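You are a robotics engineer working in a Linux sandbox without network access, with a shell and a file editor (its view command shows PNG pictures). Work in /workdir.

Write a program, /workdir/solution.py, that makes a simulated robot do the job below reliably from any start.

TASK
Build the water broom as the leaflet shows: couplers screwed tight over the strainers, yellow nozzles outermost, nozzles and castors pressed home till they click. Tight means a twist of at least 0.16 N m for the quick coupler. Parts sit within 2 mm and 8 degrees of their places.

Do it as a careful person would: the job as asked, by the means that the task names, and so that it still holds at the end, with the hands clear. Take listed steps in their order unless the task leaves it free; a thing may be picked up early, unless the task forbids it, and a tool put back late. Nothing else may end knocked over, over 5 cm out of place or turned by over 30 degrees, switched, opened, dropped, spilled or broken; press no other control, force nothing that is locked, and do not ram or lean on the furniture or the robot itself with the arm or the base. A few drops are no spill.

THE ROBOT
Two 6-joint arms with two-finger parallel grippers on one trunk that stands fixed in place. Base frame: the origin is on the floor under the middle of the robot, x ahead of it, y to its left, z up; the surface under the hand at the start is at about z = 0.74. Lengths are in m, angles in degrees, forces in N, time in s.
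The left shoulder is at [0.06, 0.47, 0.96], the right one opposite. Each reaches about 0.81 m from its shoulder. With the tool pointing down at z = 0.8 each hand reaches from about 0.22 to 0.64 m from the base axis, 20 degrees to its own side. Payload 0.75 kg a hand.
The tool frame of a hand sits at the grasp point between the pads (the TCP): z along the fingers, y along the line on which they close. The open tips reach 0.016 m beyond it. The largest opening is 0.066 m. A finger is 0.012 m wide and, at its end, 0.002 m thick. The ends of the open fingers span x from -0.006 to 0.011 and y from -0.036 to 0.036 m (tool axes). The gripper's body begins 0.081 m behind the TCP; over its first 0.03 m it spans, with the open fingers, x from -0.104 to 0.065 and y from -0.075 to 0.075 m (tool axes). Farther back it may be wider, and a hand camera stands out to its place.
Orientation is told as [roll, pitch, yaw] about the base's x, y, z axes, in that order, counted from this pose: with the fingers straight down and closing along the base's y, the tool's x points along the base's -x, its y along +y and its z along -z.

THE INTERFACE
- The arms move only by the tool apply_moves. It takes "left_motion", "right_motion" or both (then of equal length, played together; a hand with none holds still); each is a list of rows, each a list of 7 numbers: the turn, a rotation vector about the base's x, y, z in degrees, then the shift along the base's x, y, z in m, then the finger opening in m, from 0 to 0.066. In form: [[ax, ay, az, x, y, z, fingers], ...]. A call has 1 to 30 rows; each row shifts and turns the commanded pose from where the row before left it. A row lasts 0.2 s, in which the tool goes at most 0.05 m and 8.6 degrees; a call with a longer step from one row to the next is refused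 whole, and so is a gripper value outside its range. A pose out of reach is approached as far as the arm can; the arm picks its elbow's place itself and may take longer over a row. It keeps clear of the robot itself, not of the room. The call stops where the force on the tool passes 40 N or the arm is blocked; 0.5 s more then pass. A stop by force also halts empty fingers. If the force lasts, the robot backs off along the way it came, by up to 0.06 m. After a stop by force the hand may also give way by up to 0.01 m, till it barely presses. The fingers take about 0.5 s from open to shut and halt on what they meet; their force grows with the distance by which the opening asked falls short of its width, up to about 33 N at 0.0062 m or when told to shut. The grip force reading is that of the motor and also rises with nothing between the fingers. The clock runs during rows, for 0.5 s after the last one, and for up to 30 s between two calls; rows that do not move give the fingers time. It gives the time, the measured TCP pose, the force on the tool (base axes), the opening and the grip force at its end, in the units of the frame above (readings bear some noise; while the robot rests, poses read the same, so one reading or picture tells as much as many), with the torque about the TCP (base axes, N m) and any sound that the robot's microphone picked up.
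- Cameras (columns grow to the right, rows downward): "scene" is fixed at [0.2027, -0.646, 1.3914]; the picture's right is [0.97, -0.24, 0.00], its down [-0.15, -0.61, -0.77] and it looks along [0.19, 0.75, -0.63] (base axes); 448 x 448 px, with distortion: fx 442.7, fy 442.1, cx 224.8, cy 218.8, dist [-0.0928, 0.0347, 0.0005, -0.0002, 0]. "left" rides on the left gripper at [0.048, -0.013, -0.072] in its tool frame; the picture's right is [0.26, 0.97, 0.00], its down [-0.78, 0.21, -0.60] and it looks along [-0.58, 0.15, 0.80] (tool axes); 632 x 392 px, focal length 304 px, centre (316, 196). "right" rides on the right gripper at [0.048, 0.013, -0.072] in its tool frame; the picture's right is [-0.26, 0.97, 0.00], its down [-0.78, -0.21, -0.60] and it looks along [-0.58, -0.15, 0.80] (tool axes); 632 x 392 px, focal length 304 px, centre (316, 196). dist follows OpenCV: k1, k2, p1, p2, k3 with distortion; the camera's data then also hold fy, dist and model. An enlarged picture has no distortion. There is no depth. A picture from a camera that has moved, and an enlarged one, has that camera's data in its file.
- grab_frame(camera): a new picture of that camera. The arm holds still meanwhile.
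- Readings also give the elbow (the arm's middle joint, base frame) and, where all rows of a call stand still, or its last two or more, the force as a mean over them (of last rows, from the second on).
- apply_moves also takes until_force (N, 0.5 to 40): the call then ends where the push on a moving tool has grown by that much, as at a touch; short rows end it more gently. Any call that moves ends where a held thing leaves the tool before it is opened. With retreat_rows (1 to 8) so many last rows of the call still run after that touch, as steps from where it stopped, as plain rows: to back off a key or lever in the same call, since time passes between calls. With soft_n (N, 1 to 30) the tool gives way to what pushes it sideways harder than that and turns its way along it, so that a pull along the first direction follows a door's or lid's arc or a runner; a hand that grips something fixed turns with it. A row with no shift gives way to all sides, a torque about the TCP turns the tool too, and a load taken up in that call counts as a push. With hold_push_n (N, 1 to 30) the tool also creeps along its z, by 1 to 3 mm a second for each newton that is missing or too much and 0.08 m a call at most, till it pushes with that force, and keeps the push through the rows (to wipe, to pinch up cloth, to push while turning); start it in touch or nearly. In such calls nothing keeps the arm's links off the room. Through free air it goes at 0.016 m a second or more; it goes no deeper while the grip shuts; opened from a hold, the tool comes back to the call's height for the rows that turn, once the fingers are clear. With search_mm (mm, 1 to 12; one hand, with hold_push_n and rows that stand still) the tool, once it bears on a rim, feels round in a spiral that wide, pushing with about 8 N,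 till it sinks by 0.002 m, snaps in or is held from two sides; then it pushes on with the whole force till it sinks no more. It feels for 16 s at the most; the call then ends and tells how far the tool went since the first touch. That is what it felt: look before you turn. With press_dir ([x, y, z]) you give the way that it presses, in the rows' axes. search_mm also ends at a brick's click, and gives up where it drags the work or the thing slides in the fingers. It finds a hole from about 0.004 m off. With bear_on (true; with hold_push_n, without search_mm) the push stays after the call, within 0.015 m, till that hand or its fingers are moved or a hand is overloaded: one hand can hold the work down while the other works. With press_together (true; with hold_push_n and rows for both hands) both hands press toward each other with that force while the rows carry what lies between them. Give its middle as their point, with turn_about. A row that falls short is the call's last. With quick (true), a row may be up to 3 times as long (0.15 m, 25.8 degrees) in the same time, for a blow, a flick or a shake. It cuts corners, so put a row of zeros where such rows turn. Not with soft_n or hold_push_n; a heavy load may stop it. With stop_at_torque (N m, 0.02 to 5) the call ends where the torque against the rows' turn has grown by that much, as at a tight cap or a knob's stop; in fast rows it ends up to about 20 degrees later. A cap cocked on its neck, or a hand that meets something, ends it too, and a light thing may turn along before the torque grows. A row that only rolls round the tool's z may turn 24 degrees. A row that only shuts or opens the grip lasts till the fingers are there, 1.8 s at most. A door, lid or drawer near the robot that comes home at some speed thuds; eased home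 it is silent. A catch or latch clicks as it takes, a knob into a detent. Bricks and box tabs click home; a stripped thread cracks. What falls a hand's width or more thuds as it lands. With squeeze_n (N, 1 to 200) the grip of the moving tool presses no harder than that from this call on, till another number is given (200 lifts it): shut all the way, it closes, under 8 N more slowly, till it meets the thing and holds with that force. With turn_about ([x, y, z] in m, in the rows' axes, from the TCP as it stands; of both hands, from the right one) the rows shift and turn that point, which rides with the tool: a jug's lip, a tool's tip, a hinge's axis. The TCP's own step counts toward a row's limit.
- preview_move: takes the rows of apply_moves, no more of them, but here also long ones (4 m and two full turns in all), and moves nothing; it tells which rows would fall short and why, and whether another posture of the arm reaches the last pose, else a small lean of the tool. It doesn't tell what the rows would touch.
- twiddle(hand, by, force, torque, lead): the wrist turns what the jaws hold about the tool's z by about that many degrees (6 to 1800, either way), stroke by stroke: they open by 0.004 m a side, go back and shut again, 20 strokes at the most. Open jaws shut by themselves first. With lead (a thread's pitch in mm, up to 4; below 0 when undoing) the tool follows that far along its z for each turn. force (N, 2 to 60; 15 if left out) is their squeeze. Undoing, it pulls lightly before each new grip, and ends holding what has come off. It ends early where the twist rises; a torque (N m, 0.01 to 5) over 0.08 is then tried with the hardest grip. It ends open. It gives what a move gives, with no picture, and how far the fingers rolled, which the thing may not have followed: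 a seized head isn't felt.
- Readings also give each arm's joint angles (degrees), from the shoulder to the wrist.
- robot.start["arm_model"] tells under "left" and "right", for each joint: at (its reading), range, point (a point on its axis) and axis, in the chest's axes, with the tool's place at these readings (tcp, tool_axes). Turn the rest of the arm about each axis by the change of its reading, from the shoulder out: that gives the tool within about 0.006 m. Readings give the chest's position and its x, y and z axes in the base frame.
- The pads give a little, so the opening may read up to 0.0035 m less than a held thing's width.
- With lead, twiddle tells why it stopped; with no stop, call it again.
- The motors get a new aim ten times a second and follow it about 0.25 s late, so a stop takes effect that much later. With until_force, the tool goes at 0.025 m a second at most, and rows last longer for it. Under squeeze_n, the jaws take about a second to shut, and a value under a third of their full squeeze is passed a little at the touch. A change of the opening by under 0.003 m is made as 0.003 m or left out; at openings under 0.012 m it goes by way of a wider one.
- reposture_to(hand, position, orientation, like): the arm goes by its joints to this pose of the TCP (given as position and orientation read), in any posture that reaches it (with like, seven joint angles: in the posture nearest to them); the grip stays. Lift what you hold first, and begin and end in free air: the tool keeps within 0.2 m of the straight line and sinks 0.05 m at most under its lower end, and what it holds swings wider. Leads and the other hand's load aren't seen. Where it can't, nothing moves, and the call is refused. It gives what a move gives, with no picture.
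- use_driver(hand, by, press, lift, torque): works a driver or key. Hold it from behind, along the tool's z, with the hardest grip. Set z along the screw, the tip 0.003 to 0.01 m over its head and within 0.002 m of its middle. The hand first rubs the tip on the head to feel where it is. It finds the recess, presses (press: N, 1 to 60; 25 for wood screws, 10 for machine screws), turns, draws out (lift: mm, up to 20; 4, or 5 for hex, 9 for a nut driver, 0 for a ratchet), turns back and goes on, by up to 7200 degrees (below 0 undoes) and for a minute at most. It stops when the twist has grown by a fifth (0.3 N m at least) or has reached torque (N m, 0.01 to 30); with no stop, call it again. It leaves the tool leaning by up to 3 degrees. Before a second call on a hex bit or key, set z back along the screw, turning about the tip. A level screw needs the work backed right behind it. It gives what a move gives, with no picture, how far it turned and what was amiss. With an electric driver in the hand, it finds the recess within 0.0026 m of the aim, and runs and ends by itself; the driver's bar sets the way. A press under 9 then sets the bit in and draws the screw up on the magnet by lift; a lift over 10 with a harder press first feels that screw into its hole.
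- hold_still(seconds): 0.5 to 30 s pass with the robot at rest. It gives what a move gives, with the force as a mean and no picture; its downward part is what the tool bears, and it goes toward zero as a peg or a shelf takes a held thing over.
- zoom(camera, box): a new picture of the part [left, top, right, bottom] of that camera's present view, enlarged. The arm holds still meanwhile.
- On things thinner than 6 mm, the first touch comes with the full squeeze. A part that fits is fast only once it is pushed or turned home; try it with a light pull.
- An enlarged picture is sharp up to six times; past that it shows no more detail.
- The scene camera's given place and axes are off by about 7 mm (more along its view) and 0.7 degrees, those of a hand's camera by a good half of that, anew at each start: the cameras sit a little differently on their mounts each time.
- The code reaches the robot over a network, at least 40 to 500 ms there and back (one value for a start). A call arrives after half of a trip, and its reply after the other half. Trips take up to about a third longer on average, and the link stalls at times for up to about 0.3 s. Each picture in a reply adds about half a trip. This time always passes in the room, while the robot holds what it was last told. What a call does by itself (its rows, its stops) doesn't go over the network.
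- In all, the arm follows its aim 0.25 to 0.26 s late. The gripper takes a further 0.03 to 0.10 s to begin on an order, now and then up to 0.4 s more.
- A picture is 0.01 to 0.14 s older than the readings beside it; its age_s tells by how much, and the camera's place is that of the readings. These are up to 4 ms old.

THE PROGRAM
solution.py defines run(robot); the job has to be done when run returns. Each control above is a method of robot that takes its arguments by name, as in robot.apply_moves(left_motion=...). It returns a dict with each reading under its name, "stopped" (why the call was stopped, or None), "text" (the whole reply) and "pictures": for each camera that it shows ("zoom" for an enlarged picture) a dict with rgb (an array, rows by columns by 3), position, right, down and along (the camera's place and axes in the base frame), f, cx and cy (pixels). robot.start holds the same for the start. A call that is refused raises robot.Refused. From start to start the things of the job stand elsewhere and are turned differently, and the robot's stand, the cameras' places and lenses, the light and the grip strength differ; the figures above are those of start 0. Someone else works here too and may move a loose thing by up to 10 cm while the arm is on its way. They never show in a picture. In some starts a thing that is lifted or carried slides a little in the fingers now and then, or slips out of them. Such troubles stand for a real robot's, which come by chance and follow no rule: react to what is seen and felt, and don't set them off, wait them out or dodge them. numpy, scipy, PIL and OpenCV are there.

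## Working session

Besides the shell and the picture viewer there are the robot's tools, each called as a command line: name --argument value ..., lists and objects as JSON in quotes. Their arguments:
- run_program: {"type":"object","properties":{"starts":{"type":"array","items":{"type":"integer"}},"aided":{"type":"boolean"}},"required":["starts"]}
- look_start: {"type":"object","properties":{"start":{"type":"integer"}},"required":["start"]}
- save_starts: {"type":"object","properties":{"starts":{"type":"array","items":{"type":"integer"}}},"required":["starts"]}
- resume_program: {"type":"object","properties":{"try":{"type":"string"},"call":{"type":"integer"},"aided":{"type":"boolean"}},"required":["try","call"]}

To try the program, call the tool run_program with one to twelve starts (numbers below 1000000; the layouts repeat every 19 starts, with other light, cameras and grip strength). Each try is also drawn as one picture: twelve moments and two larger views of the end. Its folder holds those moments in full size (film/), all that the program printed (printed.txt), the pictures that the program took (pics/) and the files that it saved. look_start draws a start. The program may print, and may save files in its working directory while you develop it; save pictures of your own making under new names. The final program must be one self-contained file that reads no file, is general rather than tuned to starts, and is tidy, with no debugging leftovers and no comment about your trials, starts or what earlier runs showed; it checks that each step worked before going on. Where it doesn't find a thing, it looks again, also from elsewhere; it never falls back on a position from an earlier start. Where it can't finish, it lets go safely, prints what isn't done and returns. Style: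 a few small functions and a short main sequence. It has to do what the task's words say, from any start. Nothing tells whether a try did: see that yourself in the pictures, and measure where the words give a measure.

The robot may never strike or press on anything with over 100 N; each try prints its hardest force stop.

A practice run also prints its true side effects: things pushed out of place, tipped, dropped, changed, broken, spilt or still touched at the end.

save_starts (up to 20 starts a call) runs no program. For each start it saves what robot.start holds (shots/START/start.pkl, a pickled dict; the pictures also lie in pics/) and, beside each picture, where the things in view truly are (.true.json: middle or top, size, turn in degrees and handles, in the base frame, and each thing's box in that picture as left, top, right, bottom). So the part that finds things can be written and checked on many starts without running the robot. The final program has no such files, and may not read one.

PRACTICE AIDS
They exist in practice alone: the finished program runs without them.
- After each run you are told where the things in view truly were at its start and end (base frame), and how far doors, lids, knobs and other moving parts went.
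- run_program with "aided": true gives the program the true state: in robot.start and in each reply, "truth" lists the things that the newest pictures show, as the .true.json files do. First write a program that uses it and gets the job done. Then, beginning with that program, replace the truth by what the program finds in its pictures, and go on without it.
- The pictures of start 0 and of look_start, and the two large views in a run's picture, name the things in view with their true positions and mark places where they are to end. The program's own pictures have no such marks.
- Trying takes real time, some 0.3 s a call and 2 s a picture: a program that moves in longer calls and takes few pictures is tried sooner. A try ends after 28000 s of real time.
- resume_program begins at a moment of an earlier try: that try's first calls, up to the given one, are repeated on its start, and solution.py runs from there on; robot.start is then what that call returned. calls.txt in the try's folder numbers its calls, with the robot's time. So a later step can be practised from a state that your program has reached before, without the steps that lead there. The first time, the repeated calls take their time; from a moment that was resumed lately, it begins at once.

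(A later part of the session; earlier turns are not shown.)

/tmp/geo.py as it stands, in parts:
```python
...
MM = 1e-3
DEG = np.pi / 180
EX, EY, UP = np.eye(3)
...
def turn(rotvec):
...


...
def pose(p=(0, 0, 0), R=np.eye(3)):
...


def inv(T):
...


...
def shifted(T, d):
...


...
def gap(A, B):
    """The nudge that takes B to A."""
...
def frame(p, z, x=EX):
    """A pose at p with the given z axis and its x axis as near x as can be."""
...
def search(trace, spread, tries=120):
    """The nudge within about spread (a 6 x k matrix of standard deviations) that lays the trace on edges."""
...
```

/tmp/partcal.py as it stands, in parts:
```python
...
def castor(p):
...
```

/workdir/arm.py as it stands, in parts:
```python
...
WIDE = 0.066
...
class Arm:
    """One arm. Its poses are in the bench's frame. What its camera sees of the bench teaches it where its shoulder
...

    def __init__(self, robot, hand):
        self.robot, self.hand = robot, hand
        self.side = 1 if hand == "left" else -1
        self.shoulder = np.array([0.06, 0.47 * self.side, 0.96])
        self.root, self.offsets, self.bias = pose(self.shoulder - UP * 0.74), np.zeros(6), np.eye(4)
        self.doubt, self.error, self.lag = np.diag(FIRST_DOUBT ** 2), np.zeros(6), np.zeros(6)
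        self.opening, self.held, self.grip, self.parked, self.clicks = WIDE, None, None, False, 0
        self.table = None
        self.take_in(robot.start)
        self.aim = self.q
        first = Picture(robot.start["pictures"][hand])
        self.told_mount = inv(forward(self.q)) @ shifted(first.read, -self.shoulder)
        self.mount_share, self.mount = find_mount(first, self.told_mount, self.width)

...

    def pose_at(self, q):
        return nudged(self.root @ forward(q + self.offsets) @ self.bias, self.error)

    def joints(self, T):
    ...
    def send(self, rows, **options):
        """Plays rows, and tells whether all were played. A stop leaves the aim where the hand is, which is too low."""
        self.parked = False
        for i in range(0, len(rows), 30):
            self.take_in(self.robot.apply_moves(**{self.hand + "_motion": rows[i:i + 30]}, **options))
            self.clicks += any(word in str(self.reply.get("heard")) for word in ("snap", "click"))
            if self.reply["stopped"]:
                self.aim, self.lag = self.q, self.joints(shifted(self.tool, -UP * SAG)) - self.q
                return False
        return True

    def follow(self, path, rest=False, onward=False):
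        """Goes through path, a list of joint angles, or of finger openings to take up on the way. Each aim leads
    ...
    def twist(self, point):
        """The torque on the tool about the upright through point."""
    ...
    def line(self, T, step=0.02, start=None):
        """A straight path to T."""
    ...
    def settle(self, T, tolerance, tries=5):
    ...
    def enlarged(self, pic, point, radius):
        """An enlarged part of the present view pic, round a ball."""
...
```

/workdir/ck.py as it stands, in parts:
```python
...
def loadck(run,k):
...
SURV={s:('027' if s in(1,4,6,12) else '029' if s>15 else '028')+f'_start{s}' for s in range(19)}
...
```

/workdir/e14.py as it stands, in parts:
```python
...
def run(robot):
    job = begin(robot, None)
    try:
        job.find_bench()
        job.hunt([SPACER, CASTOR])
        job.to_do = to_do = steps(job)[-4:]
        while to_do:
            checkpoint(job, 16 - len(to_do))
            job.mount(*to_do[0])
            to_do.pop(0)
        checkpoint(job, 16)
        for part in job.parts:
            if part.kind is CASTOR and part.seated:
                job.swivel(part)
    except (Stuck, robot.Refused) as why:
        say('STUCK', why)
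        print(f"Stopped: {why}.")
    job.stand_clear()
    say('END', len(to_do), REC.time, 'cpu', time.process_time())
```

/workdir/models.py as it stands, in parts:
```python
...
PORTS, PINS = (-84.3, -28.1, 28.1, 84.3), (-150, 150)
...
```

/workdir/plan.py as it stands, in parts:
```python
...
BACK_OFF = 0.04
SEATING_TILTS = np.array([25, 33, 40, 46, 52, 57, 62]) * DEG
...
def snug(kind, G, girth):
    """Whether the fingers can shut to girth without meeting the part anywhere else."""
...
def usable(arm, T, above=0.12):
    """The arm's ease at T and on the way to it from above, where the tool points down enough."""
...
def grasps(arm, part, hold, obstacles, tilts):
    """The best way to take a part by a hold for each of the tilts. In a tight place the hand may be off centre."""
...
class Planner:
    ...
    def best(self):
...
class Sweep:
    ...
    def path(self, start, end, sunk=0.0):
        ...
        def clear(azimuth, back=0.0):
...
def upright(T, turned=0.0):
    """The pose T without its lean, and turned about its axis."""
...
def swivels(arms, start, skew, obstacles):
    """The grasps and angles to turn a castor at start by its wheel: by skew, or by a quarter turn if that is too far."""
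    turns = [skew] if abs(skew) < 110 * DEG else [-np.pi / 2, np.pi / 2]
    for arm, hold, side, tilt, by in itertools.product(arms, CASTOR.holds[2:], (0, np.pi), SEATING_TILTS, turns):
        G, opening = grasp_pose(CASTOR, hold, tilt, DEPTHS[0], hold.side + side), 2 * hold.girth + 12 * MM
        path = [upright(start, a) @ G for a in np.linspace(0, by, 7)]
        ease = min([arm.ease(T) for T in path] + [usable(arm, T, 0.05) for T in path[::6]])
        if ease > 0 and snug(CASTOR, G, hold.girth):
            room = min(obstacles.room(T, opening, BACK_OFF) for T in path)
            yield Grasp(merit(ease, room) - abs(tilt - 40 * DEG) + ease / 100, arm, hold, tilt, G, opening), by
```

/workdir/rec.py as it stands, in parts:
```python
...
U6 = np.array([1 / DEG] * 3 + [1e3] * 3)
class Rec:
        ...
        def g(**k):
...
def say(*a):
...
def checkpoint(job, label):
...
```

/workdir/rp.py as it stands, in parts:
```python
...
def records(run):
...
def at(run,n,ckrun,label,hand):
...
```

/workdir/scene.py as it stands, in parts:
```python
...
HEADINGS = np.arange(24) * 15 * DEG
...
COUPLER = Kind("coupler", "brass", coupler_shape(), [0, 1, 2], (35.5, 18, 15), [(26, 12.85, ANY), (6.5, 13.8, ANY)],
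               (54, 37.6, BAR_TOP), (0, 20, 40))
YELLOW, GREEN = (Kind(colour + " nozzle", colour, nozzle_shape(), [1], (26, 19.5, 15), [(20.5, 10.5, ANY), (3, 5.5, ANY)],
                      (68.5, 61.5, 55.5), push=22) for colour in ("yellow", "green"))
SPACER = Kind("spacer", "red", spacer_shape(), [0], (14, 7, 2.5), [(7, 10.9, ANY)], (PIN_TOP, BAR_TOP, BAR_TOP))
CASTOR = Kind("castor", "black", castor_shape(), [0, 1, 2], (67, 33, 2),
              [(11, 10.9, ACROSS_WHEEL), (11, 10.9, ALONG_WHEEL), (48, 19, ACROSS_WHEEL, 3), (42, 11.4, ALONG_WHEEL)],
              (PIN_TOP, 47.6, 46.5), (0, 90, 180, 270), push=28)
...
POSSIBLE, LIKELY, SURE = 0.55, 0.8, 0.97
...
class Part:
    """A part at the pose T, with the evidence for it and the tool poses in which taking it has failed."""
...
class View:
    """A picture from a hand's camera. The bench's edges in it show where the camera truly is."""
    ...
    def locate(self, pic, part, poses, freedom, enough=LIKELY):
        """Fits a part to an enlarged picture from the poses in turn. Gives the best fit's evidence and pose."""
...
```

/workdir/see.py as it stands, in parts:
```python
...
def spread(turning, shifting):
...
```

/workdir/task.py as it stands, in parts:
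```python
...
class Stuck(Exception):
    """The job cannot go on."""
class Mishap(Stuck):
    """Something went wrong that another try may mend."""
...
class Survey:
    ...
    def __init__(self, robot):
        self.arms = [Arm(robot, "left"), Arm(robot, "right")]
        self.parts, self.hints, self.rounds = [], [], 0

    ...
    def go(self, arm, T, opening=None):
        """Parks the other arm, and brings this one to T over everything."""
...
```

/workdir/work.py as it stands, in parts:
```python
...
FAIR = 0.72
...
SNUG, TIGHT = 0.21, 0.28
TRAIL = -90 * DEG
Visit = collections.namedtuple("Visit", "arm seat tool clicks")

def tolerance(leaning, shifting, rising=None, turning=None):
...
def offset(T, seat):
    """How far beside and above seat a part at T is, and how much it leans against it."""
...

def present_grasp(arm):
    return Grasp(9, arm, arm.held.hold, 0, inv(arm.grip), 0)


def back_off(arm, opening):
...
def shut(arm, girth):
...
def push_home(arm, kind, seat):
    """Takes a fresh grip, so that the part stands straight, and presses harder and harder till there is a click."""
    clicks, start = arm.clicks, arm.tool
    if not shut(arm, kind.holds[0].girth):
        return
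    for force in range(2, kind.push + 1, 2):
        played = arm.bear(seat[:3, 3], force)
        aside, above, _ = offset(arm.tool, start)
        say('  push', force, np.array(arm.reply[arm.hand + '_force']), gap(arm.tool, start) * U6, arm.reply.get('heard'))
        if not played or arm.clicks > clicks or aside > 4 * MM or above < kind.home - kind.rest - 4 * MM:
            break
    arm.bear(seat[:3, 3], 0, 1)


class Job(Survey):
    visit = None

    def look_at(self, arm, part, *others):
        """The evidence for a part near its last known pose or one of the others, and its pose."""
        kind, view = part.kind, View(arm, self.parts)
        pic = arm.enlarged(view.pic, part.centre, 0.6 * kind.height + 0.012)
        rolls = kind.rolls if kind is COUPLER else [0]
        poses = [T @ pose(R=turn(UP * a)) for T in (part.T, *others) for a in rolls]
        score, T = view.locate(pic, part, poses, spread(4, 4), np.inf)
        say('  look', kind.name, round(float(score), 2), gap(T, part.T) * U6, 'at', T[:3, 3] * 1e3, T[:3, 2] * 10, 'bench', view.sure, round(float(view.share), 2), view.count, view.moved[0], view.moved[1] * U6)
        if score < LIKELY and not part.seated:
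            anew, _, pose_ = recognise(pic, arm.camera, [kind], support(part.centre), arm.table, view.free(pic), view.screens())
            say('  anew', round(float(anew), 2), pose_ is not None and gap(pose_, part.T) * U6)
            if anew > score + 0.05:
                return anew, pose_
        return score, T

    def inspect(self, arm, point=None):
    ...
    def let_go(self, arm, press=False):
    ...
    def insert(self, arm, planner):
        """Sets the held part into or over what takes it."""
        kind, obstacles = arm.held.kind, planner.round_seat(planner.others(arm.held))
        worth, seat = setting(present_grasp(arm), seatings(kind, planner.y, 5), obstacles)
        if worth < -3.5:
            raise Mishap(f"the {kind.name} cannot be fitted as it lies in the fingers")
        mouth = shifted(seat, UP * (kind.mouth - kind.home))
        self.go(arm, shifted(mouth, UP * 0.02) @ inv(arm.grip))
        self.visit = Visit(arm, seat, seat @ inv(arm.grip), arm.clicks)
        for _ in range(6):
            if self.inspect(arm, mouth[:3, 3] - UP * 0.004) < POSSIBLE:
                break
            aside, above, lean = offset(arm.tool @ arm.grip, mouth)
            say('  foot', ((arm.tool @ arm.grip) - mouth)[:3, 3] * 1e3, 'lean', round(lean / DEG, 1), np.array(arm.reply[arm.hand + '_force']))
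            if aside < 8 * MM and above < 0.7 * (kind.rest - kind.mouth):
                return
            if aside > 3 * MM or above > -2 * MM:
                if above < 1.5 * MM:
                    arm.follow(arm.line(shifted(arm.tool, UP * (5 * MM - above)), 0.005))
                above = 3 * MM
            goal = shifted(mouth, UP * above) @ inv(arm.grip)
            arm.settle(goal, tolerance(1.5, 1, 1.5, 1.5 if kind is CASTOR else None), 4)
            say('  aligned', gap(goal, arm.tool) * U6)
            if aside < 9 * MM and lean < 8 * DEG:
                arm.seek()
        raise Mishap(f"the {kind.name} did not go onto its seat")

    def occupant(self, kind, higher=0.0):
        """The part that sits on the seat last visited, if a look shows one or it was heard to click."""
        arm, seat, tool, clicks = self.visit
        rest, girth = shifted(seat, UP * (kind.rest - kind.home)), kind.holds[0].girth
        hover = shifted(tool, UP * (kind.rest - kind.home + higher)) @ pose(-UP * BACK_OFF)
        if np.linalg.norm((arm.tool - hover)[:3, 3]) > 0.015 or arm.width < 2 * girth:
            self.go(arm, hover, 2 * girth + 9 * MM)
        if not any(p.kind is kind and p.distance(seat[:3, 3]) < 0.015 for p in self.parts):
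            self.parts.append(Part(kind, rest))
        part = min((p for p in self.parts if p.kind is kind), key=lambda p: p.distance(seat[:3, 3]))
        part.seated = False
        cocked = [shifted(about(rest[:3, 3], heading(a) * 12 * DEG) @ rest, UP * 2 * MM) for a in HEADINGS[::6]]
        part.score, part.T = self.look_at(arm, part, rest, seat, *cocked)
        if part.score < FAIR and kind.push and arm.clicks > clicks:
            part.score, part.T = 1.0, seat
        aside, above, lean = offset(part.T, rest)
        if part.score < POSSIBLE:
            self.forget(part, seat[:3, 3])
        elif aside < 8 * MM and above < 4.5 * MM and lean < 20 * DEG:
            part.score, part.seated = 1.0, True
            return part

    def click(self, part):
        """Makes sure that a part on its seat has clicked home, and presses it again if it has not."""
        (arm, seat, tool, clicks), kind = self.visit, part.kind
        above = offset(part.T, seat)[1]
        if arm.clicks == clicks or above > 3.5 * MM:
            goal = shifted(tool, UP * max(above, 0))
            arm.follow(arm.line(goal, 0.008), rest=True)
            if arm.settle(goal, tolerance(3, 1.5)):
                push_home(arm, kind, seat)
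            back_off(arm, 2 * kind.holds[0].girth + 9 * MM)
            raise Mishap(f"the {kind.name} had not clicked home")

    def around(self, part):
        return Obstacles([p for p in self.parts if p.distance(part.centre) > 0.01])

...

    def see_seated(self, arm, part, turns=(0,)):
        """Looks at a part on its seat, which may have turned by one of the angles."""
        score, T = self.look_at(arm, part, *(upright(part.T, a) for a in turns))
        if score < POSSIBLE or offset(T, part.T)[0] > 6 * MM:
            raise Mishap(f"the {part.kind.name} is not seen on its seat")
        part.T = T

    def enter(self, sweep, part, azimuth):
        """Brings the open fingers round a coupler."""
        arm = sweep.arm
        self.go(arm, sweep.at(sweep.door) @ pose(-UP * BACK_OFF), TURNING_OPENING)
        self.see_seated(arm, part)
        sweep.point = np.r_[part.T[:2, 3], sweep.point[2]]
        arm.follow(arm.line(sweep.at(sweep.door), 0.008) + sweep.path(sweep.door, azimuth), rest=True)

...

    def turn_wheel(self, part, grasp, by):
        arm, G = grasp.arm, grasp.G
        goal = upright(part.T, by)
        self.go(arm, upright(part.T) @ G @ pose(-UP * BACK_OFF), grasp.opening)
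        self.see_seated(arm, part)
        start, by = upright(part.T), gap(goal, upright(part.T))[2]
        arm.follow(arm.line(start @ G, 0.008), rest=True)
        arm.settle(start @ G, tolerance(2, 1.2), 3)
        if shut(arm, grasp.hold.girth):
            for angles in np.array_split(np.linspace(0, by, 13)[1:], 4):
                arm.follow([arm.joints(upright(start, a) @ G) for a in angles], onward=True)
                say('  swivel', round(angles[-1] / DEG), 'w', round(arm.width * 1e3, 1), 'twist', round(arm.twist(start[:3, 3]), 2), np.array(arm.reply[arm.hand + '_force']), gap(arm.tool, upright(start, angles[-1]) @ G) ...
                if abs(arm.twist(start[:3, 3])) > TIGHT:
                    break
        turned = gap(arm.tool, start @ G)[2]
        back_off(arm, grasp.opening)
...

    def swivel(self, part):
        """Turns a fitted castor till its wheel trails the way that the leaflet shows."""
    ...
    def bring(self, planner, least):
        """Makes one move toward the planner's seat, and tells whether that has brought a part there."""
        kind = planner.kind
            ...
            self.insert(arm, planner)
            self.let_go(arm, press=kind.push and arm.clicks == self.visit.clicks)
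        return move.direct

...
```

```bash
cd /workdir && mkdir -p bak10 && cp *.py bak10/ && python3 - <<'E'
import re
def sub(f,a,b):
    s=open(f).read(); assert s.count(a)==1,(f,a,s.count(a)); open(f,'w').write(s.replace(a,b))
sub('plan.py','''        path = [upright(start, a) @ G for a in np.linspace(0, by, 7)]
        ease = min([arm.ease(T) for T in path] + [usable(arm, T, 0.05) for T in path[::6]])
        if ease > 0 and snug(CASTOR, G, hold.girth):
            room = min(obstacles.room(T, opening, BACK_OFF) for T in path)
''','''        path = [upright(start, a) @ G for a in np.linspace(0, by, 19)]
        ease = min([arm.ease(T) for T in path] + [usable(arm, T, 0.05) for T in path[::18]])
        if ease > 0 and snug(CASTOR, G, hold.girth):
            room = min(obstacles.room(T, opening, BACK_OFF) for T in path[::3])
''')
sub('arm.py','''            self.clicks += any(word in str(self.reply.get("heard")) for word in ("snap", "click"))
''','''            heard = str(self.reply.get("heard"))
            self.clicks += heard.count("snap") + heard.count("click") - heard.count("pop")
''')
sub('arm.py','''        """Plays rows, and tells whether all were played. A stop leaves the aim where the hand is, which is too low."""
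''','''        """Plays rows, and tells whether all were played. A stop leaves the aim where the hand is, which is too low.
        Counts the clicks that are heard, less the pops of parts that spring out again."""
''')
sub('work.py','''class Job(Survey):
    visit = None
''','''class Job(Survey):
    visit = None

    @property
    def clicks(self):
        return sum(arm.clicks for arm in self.arms)

    @property
    def clicked(self):
        return self.clicks > self.visit.clicks
''')
sub('work.py','self.visit = Visit(arm, seat, seat @ inv(arm.grip), arm.clicks)','self.visit = Visit(arm, seat, seat @ inv(arm.grip), self.clicks)')
sub('work.py','''        arm, seat, tool, clicks = self.visit
        rest''','''        arm, seat, tool, _ = self.visit
        rest''')
sub('work.py','if part.score < FAIR and kind.push and arm.clicks > clicks:','if part.score < FAIR and kind.push and self.clicked:')
s=open('work.py').read()
a=s.index('    def click(self, part):'); b=s.index('    def around(self, part):')
s=s[:a]+'''    def press(self, part):
        """Takes hold of a part on its seat and presses it home."""
        (arm, seat, tool, _), kind = self.visit, part.kind
        goal, opening = shifted(tool, UP * max(offset(part.T, seat)[1], 0)), 2 * kind.holds[0].girth + 9 * MM
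        self.visit = self.visit._replace(clicks=self.clicks)
        self.hover(arm, goal, opening)
        self.see_seated(arm, part)
        arm.follow(arm.line(goal, 0.008), rest=True)
        if arm.settle(goal, tolerance(3, 1.5)):
            push_home(arm, kind, seat)
        back_off(arm, opening)

'''+s[b:]
open('work.py','w').write(s)
sub('work.py','''        hover = shifted(tool, UP * (kind.rest - kind.home + higher)) @ pose(-UP * BACK_OFF)
        if np.linalg.norm((arm.tool - hover)[:3, 3]) > 0.015 or arm.width < 2 * girth:
            self.go(arm, hover, 2 * girth + 9 * MM)
''','''        self.hover(arm, shifted(tool, UP * (kind.rest - kind.home + higher)), 2 * girth + 9 * MM)
''')
sub('work.py','''    def look_at(self, arm, part, *others):''','''    def hover(self, arm, T, opening):
        """Brings the open hand to a little behind T, unless it is there."""
        T = T @ pose(-UP * BACK_OFF)
        miss = gap(T, arm.tool)
        if np.linalg.norm(miss[:3]) > 10 * DEG or np.linalg.norm(miss[3:]) > 0.015 or abs(arm.width - opening) > 4 * MM:
            self.go(arm, T, opening)

    def look_at(self, arm, part, *others):''')
E
grep -n "def swivel" -A18 work.py; grep -n "def attempt" -A24 work.py
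```

```text
336:    def swivel(self, part):
337-        """Turns a fitted castor till its wheel trails the way that the leaflet shows."""
338-        for _ in range(6):
339-            skew = gap(pose(R=turn(UP * TRAIL)), upright(part.T))[2]
340-            say('skew', round(skew / DEG, 1))
341-            if abs(skew) < 4 * DEG:
342-                return
343-            ways = list(swivels(self.arms, upright(part.T), skew, self.around(part)))
344-            if not ways:
345-                break
346-            try:
347-                self.turn_wheel(part, *max(ways, key=lambda way: way[0].merit))
348-            except Mishap as mishap:
349-                say('MISHAP', mishap)
350-                report(f"{mishap}; trying again")
351-        raise Stuck("a castor's wheel could not be turned to where the leaflet shows it")
352-
353-    def bring(self, planner, least):
354-        """Makes one move toward the planner's seat, and tells whether that has brought a part there."""
371:    def attempt(self, kind, y, least):
372-        """Goes on with fitting a part of the kind at y, and tells whether it is fitted now."""
373-        planner = Planner(self.arms, self.parts, kind, y)
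374-        for arm in self.arms:
375-            if arm.held:
376-                self.put_down(arm, planner)
377-        part = self.visit and self.occupant(kind, 0.025)
378-        if not part:
379-            self.visit = None
380-            if not self.bring(planner, least):
381-                return False
382-            part = self.occupant(kind)
383-        if not part:
384-            raise Mishap(f"the {kind.name} does not sit on its seat")
385-        if kind.push:
386-            self.click(part)
387-        if kind is COUPLER:
388-            self.screw(part)
389-        part.T, self.visit = frame(self.visit.seat[:3, 3], UP, part.T[:3, 0]), None
390-        return True
391-
392-    def mount(self, kind, y):
393-        for tries in range(14):
394-            try:
395-                if self.attempt(kind, y, max(FAIR - 0.025 * tries, POSSIBLE)):
```

```bash
cd /workdir && cat rp.py ck.py; sed -n 1,200p models.py | grep -n -A22 "def castor_shape"
```

```text
from ck import *
import work, scene, task
def records(run):
    f=open(f'runs/{run}/log.pk','rb'); out={}
    while True:
        try: name,k,r,dt=pickle.load(f)
        except EOFError: return out
        out[r['n']]=(name,k,r)
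class Fake:
    def __init__(s,R,n): s.R=R; s.n=n
    def nxt(s,**k):
        r=dict(s.R[s.n][2]); s.n+=1
        r['pictures']={c:dict(p,rgb=cv2.imdecode(p['jpg'],1)) for c,p in r['pictures'].items()}
        return r
    grab_frame=zoom=nxt
def at(run,n,ckrun,label,hand):
    R=records(run); arms,parts,todo=loadck(ckrun,label); arm=[a for a in arms if a.hand==hand][0]
    tool,q,mount,w,held,grip=R[n][2]['arms'][hand]; arm.q=q; arm.width=w; arm.learn(tool); arm.robot=Fake(R,n)
    job=Job.__new__(Job); job.arms=arms; job.parts=parts; job.hints=[]
    return job,arm,R
work.say=task.say=lambda *a: print(*a)
work.U6=task.U6=np.array([1 / DEG] * 3 + [1e3] * 3)
from work import *
import pickle,time,sys
np.set_printoptions(linewidth=200,suppress=True,precision=1)
KN={k.name:k for k in KINDS}
def loadck(run,k):
    S=pickle.load(open(f'runs/{run}/ck_{k}.pkl','rb')); parts=[];arms=[]
    for d in S['parts']:
        p=Part(KN[d['kind']],d['T']); vars(p).update({k:v for k,v in d.items() if k!='kind'}); p.hold=p.kind.holds[d.get('hold',0)]; parts.append(p)
    for d in S['arms']:
        a=Arm.__new__(Arm); vars(a).update(d); a.held=None; arms.append(a)
    return arms,parts,[(KN[a],b) for a,b in S['rest']['to_do']]
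import glob,json
from mont import load
TN={'jet strainer':STRAINER,'quick coupler':COUPLER,'yellow nozzle':YELLOW,'green nozzle':GREEN,'height spacer':SPACER,'swivel castor':CASTOR}
SURV={s:('027' if s in(1,4,6,12) else '029' if s>15 else '028')+f'_start{s}' for s in range(19)}
def truth(s):
    out={}
    for f in glob.glob(f'shots/{s}/pics/*.true.json'):
        for t in json.load(open(f))['things']: out[(t['name'],tuple(t['centre']))]=t
    return list(out.values())
def origin(arms):
    g=np.mean([a.shoulder-a.root[:3,3] for a in arms],0)
    return np.array([0.55+0.05*round((g[0]-0.55)/0.05),-0.005+0.05*round((g[1]+0.005)/0.05),0.74])
31:def castor_shape():
32-    shape = Shape(1.2).lathe([(10.9, 0), (10.9, 21.2)], [(10.9, 0), (7.05, 0)])
33-    shape.lathe([(12.4, 21.2), (12.4, 25.3)], [(12.4, 21.2)])
34-    tyre = chamfered(19, -8.45, 8.45, 2.5, 2.5)
35-    shape.lathe(tyre, [*tyre[1:3], (12, -8.45), (12, 8.45)], T=pose((3, 0, 48.25), turn(EX * np.pi / 2)))
36-    shape.box((-10.95, 10.95), (-11.4, 11.4), (25.3, 27.3), rims=(0,), sides=False)
37-    cheek = [(-10.95, 27.3), (10.95, 27.3), (8.8, 50.5), (3, 55.8), (-2.8, 50.5)]
38-    for side in (-1, 1):
39-        shape.prism(*([(x, side * y, z) for x, z in cheek] for y in (8.45, 11.4)), rims=(1,), sides=False)
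40-    return shape
41-
42-
43-PORTS, PINS = (-84.3, -28.1, 28.1, 84.3), (-150, 150)
44-BAR_TOP, PORT_TOP, PIN_TOP = 33, 44.8, 65.9
45-
46-
47-def bench_shape():
48-    """The bar in its fixture and what stands round it. The origin is on the table under the bar's middle."""
49-    shape = Shape(1.5).box((-35.6, 36.4), (-189.7, 189.7), (0, 6.3))
50-    shape.box((-14.9, 14.9), (-168.7, 168.7), (6.3, BAR_TOP), rims=()).line((14.9, -168, BAR_TOP), (14.9, 168, BAR_TOP))
51-    for side in (-1, 1):
52-        shape.line((-14, side * 168.7, BAR_TOP), (14, side * 168.7, BAR_TOP))
53-        shape.box((-14.9, 14.9), (side * 170.5, side * 181.3), (6.3, 21.2))
```

```bash
cd /workdir && export OMP_NUM_THREADS=1 OPENBLAS_NUM_THREADS=1 && cat > t52.py <<'E'
from rp import *
import re
work.say=task.say=lambda *a: None
runs=sorted(glob.glob('runs/040_start*'))+sorted(glob.glob('runs/041_start*'))
for d in runs[int(sys.argv[1])::2]:
    run=d[5:]
    lines=[l for l in open(d+'/say.txt') if 'look castor' in l and '10. ]' in l.split('at')[1]]
    for l in lines:
        n=int(l[1:].split()[0]); 
        xyz=np.array(re.search(r'at \[([^\]]*)\]',l).group(1).split(),float)
        if abs(xyz[0])>8: continue
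        try:
            R=records(run); hand=R[n][1]['camera']
            job,arm,R=at(run,n-1,run,14,hand)
        except Exception as e: print(run,'skip',e); continue
        view=View(arm,job.parts)
        seat=pose((0,np.sign(xyz[1])*0.15,0.047))
        pic=arm.enlarged(view.pic,seat[:3,3],0.03)
        part=Part(CASTOR,seat); res=[]
        for a in range(0,360,30):
            sc,T=view.locate(pic,part,[upright(seat,a*DEG)],spread(4,4),np.inf)
            res.append((round(float(sc),2),round(np.arctan2(T[1,0],T[0,0])/DEG)))
        res.sort(reverse=True); best=res[0]
        flip=max(r for r in res if abs((r[1]-best[1]+180)%360-180)>40)
        print(run,n,hand,best,flip,sum(abs(r[1]-best[1])<4 for r in res),flush=True)
E
(python3 t52.py 0 > s_a.txt & python3 t52.py 1 > s_b.txt; wait); cat s_a.txt s_b.txt
```

```text
040_start77 816 right (1.12, 91) (0.66, -89) 1
040_start77 867 left (1.14, 91) (0.82, -89) 1
040_start84 797 left (1.12, 85) (0.67, -90) 1
040_start87 783 right (1.05, 89) (0.72, -91) 1
040_start87 820 left (1.14, 90) (0.8, -90) 1
040_start91 895 right (1.15, 90) (0.69, -90) 1
040_start91 947 left (1.2, 89) (0.81, -90) 1
040_start93 793 right (1.14, 88) (0.75, -90) 1
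040_start93 808 right (1.13, 90) (0.65, -91) 1
040_start93 858 left (1.15, 90) (0.72, 151) 1
041_start0 123 right (1.18, 90) (0.87, -91) 1
041_start0 176 left (1.19, 91) (0.84, -89) 1
041_start0 180 right (1.08, 91) (0.76, -89) 1
041_start0 190 right (1.08, 176) (0.8, -4) 1
041_start0 193 right (1.02, 176) (0.92, -3) 1
041_start0 205 right (0.88, -91) (0.83, 89) 1
041_start0 209 left (0.93, 90) (0.78, -91) 1
041_start0 219 left (1.04, 180) (0.82, -1) 1
041_start0 222 left (1.02, -180) (0.82, 0) 1
041_start0 232 left (1.06, -89) (0.75, 91) 1
040_start78 803 right (1.17, 88) (0.85, -90) 1
040_start78 838 left (1.16, 92) (0.8, -87) 1
040_start83 822 right (1.11, 88) (0.75, -92) 1
040_start83 869 left (1.14, 91) (0.65, 148) 1
040_start85 857 right (1.13, 90) (0.83, -88) 1
040_start85 890 left (1.14, 92) (0.66, 148) 1
040_start89 870 right (1.18, 92) (0.8, -89) 1
040_start89 919 left (1.1, 91) (0.77, -89) 1
040_start92 805 right (1.18, 88) (0.86, -91) 1
040_start92 852 left (1.12, 90) (0.7, 3) 1
040_start94 805 right (1.17, 88) (0.82, -90) 1
041_start8 106 left (1.13, 90) (0.81, -90) 1
041_start8 158 left (1.06, 93) (0.92, -87) 1
041_start8 168 left (1.03, 6) (0.77, -174) 1
041_start8 171 left (1.0, 6) (0.9, -173) 1
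041_start8 186 right (0.95, 89) (0.86, -92) 1
041_start8 198 right (1.03, 4) (0.9, -177) 1
041_start8 201 right (0.92, 4) (0.68, -176) 1
041_start8 212 right (1.04, -53) (0.85, 127) 1
041_start8 215 right (0.98, -53) (0.69, 126) 1
```

```bash
cd /workdir && python3 - <<'E'
def sub(f,a,b):
    s=open(f).read(); assert s.count(a)==1,(f,a,s.count(a)); open(f,'w').write(s.replace(a,b))
def cut(f,a,b,new):
    s=open(f).read(); i=s.index(a); j=s.index(b,i); open(f,'w').write(s[:i]+new+s[j:])
# shared sounds
sub('arm.py','def __init__(self, robot, hand):\n        self.robot, self.hand = robot, hand','def __init__(self, robot, hand, sounds):\n        self.robot, self.hand, self.sounds = robot, hand, sounds')
sub('arm.py','self.opening, self.held, self.grip, self.parked, self.clicks = WIDE, None, None, False, 0\n        self.table = None','self.opening, self.held, self.grip, self.parked, self.table = WIDE, None, None, False, None')
sub('arm.py','''            heard = str(self.reply.get("heard"))
            self.clicks += heard.count("snap") + heard.count("click") - heard.count("pop")
''','''            self.sounds.extend(re.findall("snap|click|pop", str(self.reply.get("heard"))))
''')
sub('arm.py','''too low.
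        Counts the clicks that are heard, less the pops of parts that spring out again."""''','''too low."""''')
sub('arm.py','''    def pose_at(self, q):''','''    @property
    def clicked(self):
        """Whether a part was heard to click home, and not to pop out again."""
        return bool(self.sounds) and self.sounds[-1] != "pop"

    def pose_at(self, q):''')
sub('task.py','''        self.arms = [Arm(robot, "left"), Arm(robot, "right")]
''','''        sounds = []
        self.arms = [Arm(robot, "left", sounds), Arm(robot, "right", sounds)]
''')
cut('work.py','''
    @property
    def clicks(self):''','''
    def hover(''','')
sub('work.py','"arm seat tool clicks"','"arm seat tool"')
sub('work.py','''    clicks, start = arm.clicks, arm.tool
    if not shut''','''    start = arm.tool
    if arm.clicked or not shut''')
sub('work.py','if not played or arm.clicks > clicks or','if not played or arm.clicked or')
sub('work.py','''self.visit = Visit(arm, seat, seat @ inv(arm.grip), self.clicks)
''','''self.visit = Visit(arm, seat, seat @ inv(arm.grip))
        arm.sounds.clear()
''')
sub('work.py','''        arm, seat, tool, _ = self.visit
        rest''','''        arm, seat, tool = self.visit
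        rest''')
sub('work.py','kind.push and self.clicked:','kind.push and arm.clicked:')
sub('work.py','''        score, T = view.locate(pic, part, poses, spread(4, 4), np.inf)
''','''        if kind is CASTOR and part.T[2, 2] > 0.9:
            poses += [upright(part.T, a) for a in HEADINGS]
        score, T = view.locate(pic, part, poses, spread(4, 4), np.inf)
''')
sub('work.py','''(arm, seat, tool, _), kind = self.visit, part.kind''','''(arm, seat, tool), kind = self.visit, part.kind''')
sub('work.py','''        self.visit = self.visit._replace(clicks=self.clicks)
''','')
cut('work.py','    def see_seated(','    def enter(','''    def see_seated(self, arm, part):
        score, T = self.look_at(arm, part, upright(part.T))
        if score < POSSIBLE or offset(T, part.T)[0] > 6 * MM:
            raise Mishap(f"the {part.kind.name} is not seen on its seat")
        part.T = T

''')
cut('work.py','    def turn_wheel(','    def bring(','''    def swivel(self, part):
        """Takes a castor on its pin by the wheel and turns it toward TRAIL, by a quarter turn or so at the most."""
        planned = upright(part.T)
        ways = swivels(self.arms, planned, skew(part), self.around(part))
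        grasp, by = max(ways, key=lambda way: way[0].merit, default=(None, 0))
        if grasp is None:
            raise Stuck("there is no room to turn the castor")
        arm, G = grasp.arm, grasp.G
        self.hover(arm, planned @ G, grasp.opening)
        self.see_seated(arm, part)
        start = upright(part.T)
        change = gap(start, planned)[2]
        if abs(change) > 12 * DEG:
            return
        arm.follow(arm.line(start @ G, 0.008), rest=True)
        arm.settle(start @ G, tolerance(2, 1.2), 3)
        if shut(arm, grasp.hold.girth):
            for angles in np.array_split(np.linspace(0, by - change, 13)[1:], 4):
                arm.follow([arm.joints(upright(start, a) @ G) for a in angles], onward=True)
                say('  swivel', round(angles[-1] / DEG), 'w', round(arm.width * 1e3, 1), 'twist', round(arm.twist(start[:3, 3]), 2), np.array(arm.reply[arm.hand + '_force']), gap(arm.tool, upright(start, angles[-1]) @ G) * U6)
                if abs(arm.twist(start[:3, 3])) > TIGHT:
                    break
        back_off(arm, grasp.opening)
        self.see_seated(arm, part)

    def align(self, part):
        """Turns a castor till its wheel trails as the leaflet shows, and chooses how to press it then."""
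        for _ in range(6):
            say('skew', round(skew(part) / DEG, 1))
            if abs(skew(part)) < (6 if self.visit.arm.clicked else 3) * DEG:
                break
            self.swivel(part)
        else:
            raise Mishap("the castor's wheel does not trail the right way")
        seat = frame(self.visit.seat[:3, 3], UP, part.T[:3, 0])
        ways = [g for arm in self.arms for g in grasps(arm, Part(CASTOR, seat), CASTOR.holds[0], self.around(part), SEATING_TILTS)]
        if not ways:
            raise Stuck("there is no room to press the castor")
        grasp = max(ways, key=lambda g: g.merit - abs(g.tilt - 46 * DEG))
        self.visit = Visit(grasp.arm, seat, seat @ grasp.G)

    def click(self, part):
        """Presses a part on its seat till it is heard to click home and is seen to stay there."""
        for _ in range(4):
            if part.kind is CASTOR:
                self.align(part)
            if self.visit.arm.clicked:
                return
            self.press(part)
        raise Mishap(f"the {part.kind.name} has not clicked home")

''')
sub('work.py','''        back_off(arm, opening)

    def around''','''        back_off(arm, opening)
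        self.see_seated(arm, part)

    def around''')
sub('work.py','self.let_go(arm, press=kind.push and arm.clicks == self.visit.clicks)','self.let_go(arm, press=kind in (YELLOW, GREEN))')
sub('work.py','''def present_grasp(arm):''','''def skew(castor):
    return gap(pose(R=turn(UP * TRAIL)), upright(castor.T))[2]


def present_grasp(arm):''')
E
head -12 geo.py; sed -n '/def occupant/,/def enter/p' work.py
```

```text
import collections
import functools
import itertools

import cv2
import numpy as np
from scipy.spatial import ConvexHull
from scipy.spatial.transform import Rotation

MM = 1e-3
DEG = np.pi / 180
EX, EY, UP = np.eye(3)
    def occupant(self, kind, higher=0.0):
        """The part that sits on the seat last visited, if a look shows one or it was heard to click."""
        arm, seat, tool = self.visit
        rest, girth = shifted(seat, UP * (kind.rest - kind.home)), kind.holds[0].girth
        self.hover(arm, shifted(tool, UP * (kind.rest - kind.home + higher)), 2 * girth + 9 * MM)
        if not any(p.kind is kind and p.distance(seat[:3, 3]) < 0.015 for p in self.parts):
            self.parts.append(Part(kind, rest))
        part = min((p for p in self.parts if p.kind is kind), key=lambda p: p.distance(seat[:3, 3]))
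        part.seated = False
        cocked = [shifted(about(rest[:3, 3], heading(a) * 12 * DEG) @ rest, UP * 2 * MM) for a in HEADINGS[::6]]
        part.score, part.T = self.look_at(arm, part, rest, seat, *cocked)
        if part.score < FAIR and kind.push and arm.clicked:
            part.score, part.T = 1.0, seat
        aside, above, lean = offset(part.T, rest)
        if part.score < POSSIBLE:
            self.forget(part, seat[:3, 3])
        elif aside < 8 * MM and above < 4.5 * MM and lean < 20 * DEG:
            part.score, part.seated = 1.0, True
            return part

    def press(self, part):
        """Takes hold of a part on its seat and presses it home."""
        (arm, seat, tool), kind = self.visit, part.kind
        goal, opening = shifted(tool, UP * max(offset(part.T, seat)[1], 0)), 2 * kind.holds[0].girth + 9 * MM
        self.hover(arm, goal, opening)
        self.see_seated(arm, part)
        arm.follow(arm.line(goal, 0.008), rest=True)
        if arm.settle(goal, tolerance(3, 1.5)):
            push_home(arm, kind, seat)
        back_off(arm, opening)
        self.see_seated(arm, part)

    def around(self, part):
        return Obstacles([p for p in self.parts if p.distance(part.centre) > 0.01])

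    def sweeps(self, part, height, depth, ease):
        return list(sweeps(self.arms, np.r_[part.T[:2, 3], height], depth, ease, self.around(part)))

    def see_seated(self, arm, part):
        score, T = self.look_at(arm, part, upright(part.T))
        if score < POSSIBLE or offset(T, part.T)[0] > 6 * MM:
            raise Mishap(f"the {part.kind.name} is not seen on its seat")
        part.T = T

    def enter(self, sweep, part, azimuth):
```

```bash
cd /workdir && python3 - <<'E'
def sub(f,a,b):
    s=open(f).read(); assert s.count(a)==1,(f,a,s.count(a)); open(f,'w').write(s.replace(a,b))
def cut(f,a,b,new):
    s=open(f).read(); i=s.index(a); j=s.index(b,i); open(f,'w').write(s[:i]+new+s[j:])
sub('geo.py','import itertools\n','import itertools\nimport re\n')
cut('work.py','    def align(','    def bring(','''    def click(self, part):
        """Presses a part on its seat till it has clicked home. A castor is first turned as the leaflet shows it,
        since it pops out if it is turned afterwards."""
        for _ in range(8):
            clicked = self.visit.arm.clicked
            say('click', clicked, part.kind is CASTOR and round(skew(part) / DEG, 1))
            if part.kind is CASTOR and abs(skew(part)) > (6 if clicked else 3.5) * DEG:
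                self.swivel(part)
            elif not clicked:
                self.press(part)
            else:
                return
        raise Mishap(f"the {part.kind.name} has not clicked home")

''')
sub('work.py','self.hover(arm, planned @ G, grasp.opening)','self.go(arm, planned @ G @ pose(-UP * BACK_OFF), grasp.opening)')
sub('work.py','''        """Takes hold of a part on its seat and presses it home."""
        (arm''','''        """Takes hold of a part on its seat and presses it home."""
        if part.kind is CASTOR:
            self.visit = self.way_to_hub(part)
        (arm''')
sub('work.py','''    def press(self, part):''','''    def way_to_hub(self, castor):
        """How to get at the hub of a castor on its pin, as its wheel stands now."""
        seat, obstacles = frame(self.visit.seat[:3, 3], UP, castor.T[:3, 0]), self.around(castor)
        ways = [g for arm in self.arms for g in grasps(arm, Part(CASTOR, seat), CASTOR.holds[0], obstacles, SEATING_TILTS)]
        if not ways:
            raise Stuck("there is no room to press the castor")
        grasp = max(ways, key=lambda g: g.merit - abs(g.tilt - 46 * DEG))
        say('hub', grasp.arm.hand, round(grasp.tilt / DEG), round(grasp.merit, 2), (seat @ grasp.G)[:3, 2])
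        return Visit(grasp.arm, seat, seat @ grasp.G)

    def press(self, part):''')
sub('e14.py','''        checkpoint(job, 16)
        for part in job.parts:
            if part.kind is CASTOR and part.seated:
                job.swivel(part)
''','')
E
cat > t53.py <<'E'
from ck import *
import work
work.say=lambda *a: print(*a)
for s in range(19):
    arms,parts,todo=loadck(SURV[s],0)
    for y in PINS:
        job=Job.__new__(Job); job.arms=arms
        job.parts=[Part(k,pose((0,yy*MM,k.home))) for k in (COUPLER,GREEN) for yy in PORTS]+[Part(SPACER,pose((0,yy*MM,SPACER.home))) for yy in PINS]+[Part(CASTOR,pose((0,-y*MM,CASTOR.home),turn(UP*TRAIL)))]
        out=[]
        for a in (90,180,0,-80,-100,45):
            c=Part(CASTOR,pose((0,y*MM,CASTOR.rest),turn(UP*a*DEG)))
            w=list(swivels(arms,c.T,skew(c),job.around(c)))
            g,by=max(w,key=lambda w:w[0].merit,default=(None,0))
            out.append(g and (g.arm.hand[0],round(g.merit,1),round(by/DEG)))
        c=Part(CASTOR,pose((0,y*MM,CASTOR.rest),turn(UP*TRAIL))); job.visit=Visit(None,c.T,None)
        print(s,y,out,end=' '); job.way_to_hub(c)
E
export OMP_NUM_THREADS=1 OPENBLAS_NUM_THREADS=1; time python3 t53.py
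```

```text
0 -150 [('r', np.float64(3.0), 90), ('r', np.float64(3.0), 90), ('r', np.float64(3.0), -90), ('r', np.float64(3.2), -10), ('r', np.float64(3.3), 10), ('r', np.float64(2.6), -90)] hub right 62 3.0 [ 0.8 -0.3 -0.5]
0 150 [('l', np.float64(3.1), -90), ('l', np.float64(3.1), 90), ('l', np.float64(3.1), -90), ('l', np.float64(3.3), -10), ('l', np.float64(3.2), 10), ('l', np.float64(2.4), 90)] hub left 62 3.0 [ 0.8 -0.3 -0.5]
1 -150 [('r', np.float64(3.1), 90), ('r', np.float64(3.1), 90), ('r', np.float64(3.1), -90), ('r', np.float64(3.2), -10), ('r', np.float64(3.1), 10), None] hub right 62 3.0 [ 0.9  0.1 -0.5]
1 150 [('l', np.float64(3.0), -90), ('l', np.float64(3.0), 90), ('l', np.float64(3.0), -90), ('l', np.float64(3.3), -10), ('l', np.float64(3.2), 10), ('l', np.float64(3.0), 90)] hub left 62 3.0 [ 0.9 -0.1 -0.5]
2 -150 [('r', np.float64(3.1), 90), ('r', np.float64(3.1), 90), ('r', np.float64(3.1), -90), ('r', np.float64(3.2), -10), ('r', np.float64(3.2), 10), None] hub right 62 3.0 [ 0.9 -0.1 -0.5]
2 150 [('l', np.float64(3.0), -90), ('l', np.float64(3.0), 90), ('l', np.float64(3.0), -90), ('l', np.float64(3.3), -10), ('l', np.float64(3.2), 10), ('l', np.float64(3.0), 90)] hub left 62 3.0 [ 0.9 -0.1 -0.5]
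3 -150 [('r', np.float64(3.0), 90), ('r', np.float64(3.0), 90), ('r', np.float64(3.0), -90), ('r', np.float64(3.2), -10), ('r', np.float64(3.3), 10), ('r', np.float64(2.5), -90)] hub right 62 3.0 [ 0.8 -0.3 -0.5]
3 150 [('l', np.float64(3.1), -90), ('l', np.float64(3.1), 90), ('l', np.float64(3.1), -90), ('l', np.float64(3.3), -10), ('l', np.float64(3.2), 10), ('l', np.float64(2.6), 90)] hub left 62 3.0 [ 0.8 -0.3 -0.5]
4 -150 [('r', np.float64(3.1), 90), ('r', np.float64(3.1), 90), ('r', np.float64(3.1), -90), ('r', np.float64(3.2), -10), ('r', np.float64(3.3), 10), ('r', np.float64(2.6), -90)] hub right 62 3.0 [ 0.8 -0.3 -0.5]
4 150 [('l', np.float64(3.0), -90), ('l', np.float64(3.0), 90), ('l', np.float64(3.0), -90), ('l', np.float64(3.3), -10), ('l', np.float64(3.2), 10), ('l', np.float64(2.5), 90)] hub left 62 3.0 [ 0.8 -0.3 -0.5]
5 -150 [('r', np.float64(2.5), 90), ('r', np.float64(2.5), 90), ('r', np.float64(2.3), -90), ('r', np.float64(2.7), -10), ('r', np.float64(2.5), 10), None] hub right 62 3.0 [ 0.8  0.3 -0.5]
5 150 [('l', np.float64(3.0), -90), ('l', np.float64(3.0), 90), ('l', np.float64(3.0), -90), ('l', np.float64(3.3), -10), ('l', np.float64(3.2), 10), ('l', np.float64(3.0), 90)] hub left 62 3.0 [ 0.9  0.1 -0.5]
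6 -150 [('r', np.float64(2.3), 90), ('r', np.float64(2.2), 90), ('r', np.float64(1.9), -90), ('r', np.float64(3.2), -10), ('r', np.float64(3.1), 10), None] hub right 62 3.0 [ 0.9  0.1 -0.5]
6 150 [('l', np.float64(3.0), 90), ('l', np.float64(3.0), 90), ('l', np.float64(3.0), -90), ('l', np.float64(3.2), -10), ('l', np.float64(3.2), 10), ('l', np.float64(2.8), 90)] hub left 62 3.0 [ 0.9 -0.1 -0.5]
7 -150 [('r', np.float64(3.1), 90), ('r', np.float64(3.1), 90), ('r', np.float64(3.1), -90), ('r', np.float64(3.2), -10), ('r', np.float64(3.3), 10), ('r', np.float64(2.7), -90)] hub right 62 3.0 [ 0.8 -0.3 -0.5]
7 150 [('l', np.float64(3.1), -90), ('l', np.float64(3.1), 90), ('l', np.float64(3.1), -90), ('l', np.float64(3.3), -10), ('l', np.float64(3.2), 10), ('l', np.float64(2.5), 90)] hub left 62 3.0 [ 0.8 -0.3 -0.5]
8 -150 [('r', np.float64(2.2), -90), ('r', np.float64(2.2), 90), ('r', np.float64(2.0), -90), ('r', np.float64(2.5), -10), ('r', np.float64(2.4), 10), None] hub right 62 2.91 [ 0.8  0.3 -0.5]
8 150 [('l', np.float64(3.0), -90), ('l', np.float64(3.0), 90), ('l', np.float64(3.0), -90), ('l', np.float64(3.3), -10), ('l', np.float64(3.2), 10), ('l', np.float64(3.0), 90)] hub left 62 3.0 [ 0.9  0.1 -0.5]
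9 -150 [('r', np.float64(3.1), 90), ('r', np.float64(3.1), 90), ('r', np.float64(3.1), -90), ('r', np.float64(3.2), -10), ('r', np.float64(3.1), 10), None] hub right 62 3.0 [ 0.9  0.1 -0.5]
9 150 [('l', np.float64(3.0), -90), ('l', np.float64(3.0), 90), ('l', np.float64(3.0), -90), ('l', np.float64(3.3), -10), ('l', np.float64(3.2), 10), ('l', np.float64(3.0), 90)] hub left 62 3.0 [ 0.9  0.1 -0.5]
10 -150 [('r', np.float64(3.1), 90), ('r', np.float64(3.1), 90), ('r', np.float64(3.1), -90), ('r', np.float64(3.2), -10), ('r', np.float64(3.2), 10), None] hub right 62 3.0 [ 0.9 -0.1 -0.5]
10 150 [('l', np.float64(3.0), -90), ('l', np.float64(3.0), 90), ('l', np.float64(3.0), -90), ('l', np.float64(3.3), -10), ('l', np.float64(3.2), 10), ('l', np.float64(3.0), 90)] hub left 62 3.0 [ 0.9 -0.1 -0.5]
11 -150 [('r', np.float64(3.1), 90), ('r', np.float64(3.1), 90), ('r', np.float64(3.1), -90), ('r', np.float64(3.2), -10), ('r', np.float64(3.3), 10), ('r', np.float64(2.6), -90)] hub right 62 3.0 [ 0.8 -0.3 -0.5]
11 150 [('l', np.float64(3.1), -90), ('l', np.float64(3.1), 90), ('l', np.float64(3.1), -90), ('l', np.float64(3.3), -10), ('l', np.float64(3.2), 10), ('l', np.float64(2.5), 90)] hub left 62 3.0 [ 0.8 -0.3 -0.5]
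12 -150 [('r', np.float64(3.0), 90), ('r', np.float64(3.0), 90), ('r', np.float64(3.0), -90), ('r', np.float64(3.2), -10), ('r', np.float64(3.2), 10), None] hub right 62 3.0 [ 0.9 -0.1 -0.5]
12 150 [('l', np.float64(3.0), -90), ('l', np.float64(3.0), 90), ('l', np.float64(3.0), -90), ('l', np.float64(3.2), -10), ('l', np.float64(3.2), 10), ('l', np.float64(3.0), 90)] hub left 62 3.0 [ 0.9 -0.1 -0.5]
13 -150 [('r', np.float64(3.1), 90), ('r', np.float64(3.1), 90), ('r', np.float64(3.1), -90), ('r', np.float64(3.2), -10), ('r', np.float64(3.3), 10), ('r', np.float64(2.6), -90)] hub right 62 3.0 [ 0.8 -0.3 -0.5]
13 150 [('l', np.float64(3.0), -90), ('l', np.float64(3.0), 90), ('l', np.float64(3.0), -90), ('l', np.float64(3.3), -10), ('l', np.float64(3.2), 10), ('l', np.float64(2.5), 90)] hub left 62 3.0 [ 0.8 -0.3 -0.5]
14 -150 [('r', np.float64(3.0), 90), ('r', np.float64(3.0), 90), ('r', np.float64(3.0), -90), ('r', np.float64(3.2), -10), ('r', np.float64(3.3), 10), ('r', np.float64(2.7), -90)] hub right 62 3.0 [ 0.8 -0.3 -0.5]
14 150 [('l', np.float64(3.0), -90), ('l', np.float64(3.0), 90), ('l', np.float64(3.0), -90), ('l', np.float64(3.3), -10), ('l', np.float64(3.2), 10), ('l', np.float64(2.5), 90)] hub left 62 3.0 [ 0.8 -0.3 -0.5]
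15 -150 [('r', np.float64(3.0), 90), ('r', np.float64(3.0), 90), ('r', np.float64(3.0), -90), ('r', np.float64(3.1), -10), ('r', np.float64(3.2), 10), ('r', np.float64(2.6), 90)] hub right 62 3.0 [ 0.8 -0.3 -0.5]
15 150 [('l', np.float64(2.1), 90), ('l', np.float64(2.2), 90), ('l', np.float64(2.1), -90), ('l', np.float64(3.0), -10), ('l', np.float64(3.2), 10), None] hub left 62 3.0 [ 0.8 -0.3 -0.5]
16 -150 [('r', np.float64(3.0), 90), ('r', np.float64(3.0), 90), ('r', np.float64(3.0), -90), ('r', np.float64(3.2), -10), ('r', np.float64(3.3), 10), ('r', np.float64(2.8), -90)] hub right 62 3.0 [ 0.8 -0.3 -0.5]
16 150 [('l', np.float64(3.1), -90), ('l', np.float64(3.1), 90), ('l', np.float64(3.1), -90), ('l', np.float64(3.3), -10), ('l', np.float64(3.2), 10), ('l', np.float64(2.4), 90)] hub left 62 3.0 [ 0.8 -0.3 -0.5]
17 -150 [('r', np.float64(3.1), 90), ('r', np.float64(3.1), 90), ('r', np.float64(3.1), -90), ('r', np.float64(3.2), -10), ('r', np.float64(3.2), 10), None] hub right 62 3.0 [ 0.9 -0.1 -0.5]
17 150 [('l', np.float64(3.0), -90), ('l', np.float64(3.0), 90), ('l', np.float64(3.0), -90), ('l', np.float64(3.3), -10), ('l', np.float64(3.2), 10), ('l', np.float64(3.0), 90)] hub left 62 3.0 [ 0.9 -0.1 -0.5]
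18 -150 [('r', np.float64(3.0), 90), ('r', np.float64(3.0), 90), ('r', np.float64(3.0), -90), ('r', np.float64(3.2), -10), ('r', np.float64(3.3), 10), ('r', np.float64(2.8), -90)] hub right 62 3.0 [ 0.8 -0.3 -0.5]
18 150 [('l', np.float64(3.0), -90), ('l', np.float64(3.0), 90), ('l', np.float64(3.0), -90), ('l', np.float64(3.3), -10), ('l', np.float64(3.2), 10), ('l', np.float64(2.7), 90)] hub left 62 3.0 [ 0.8 -0.3 -0.5]
real	1m5.193s
user	1m3.296s
sys	0m0.793s
```

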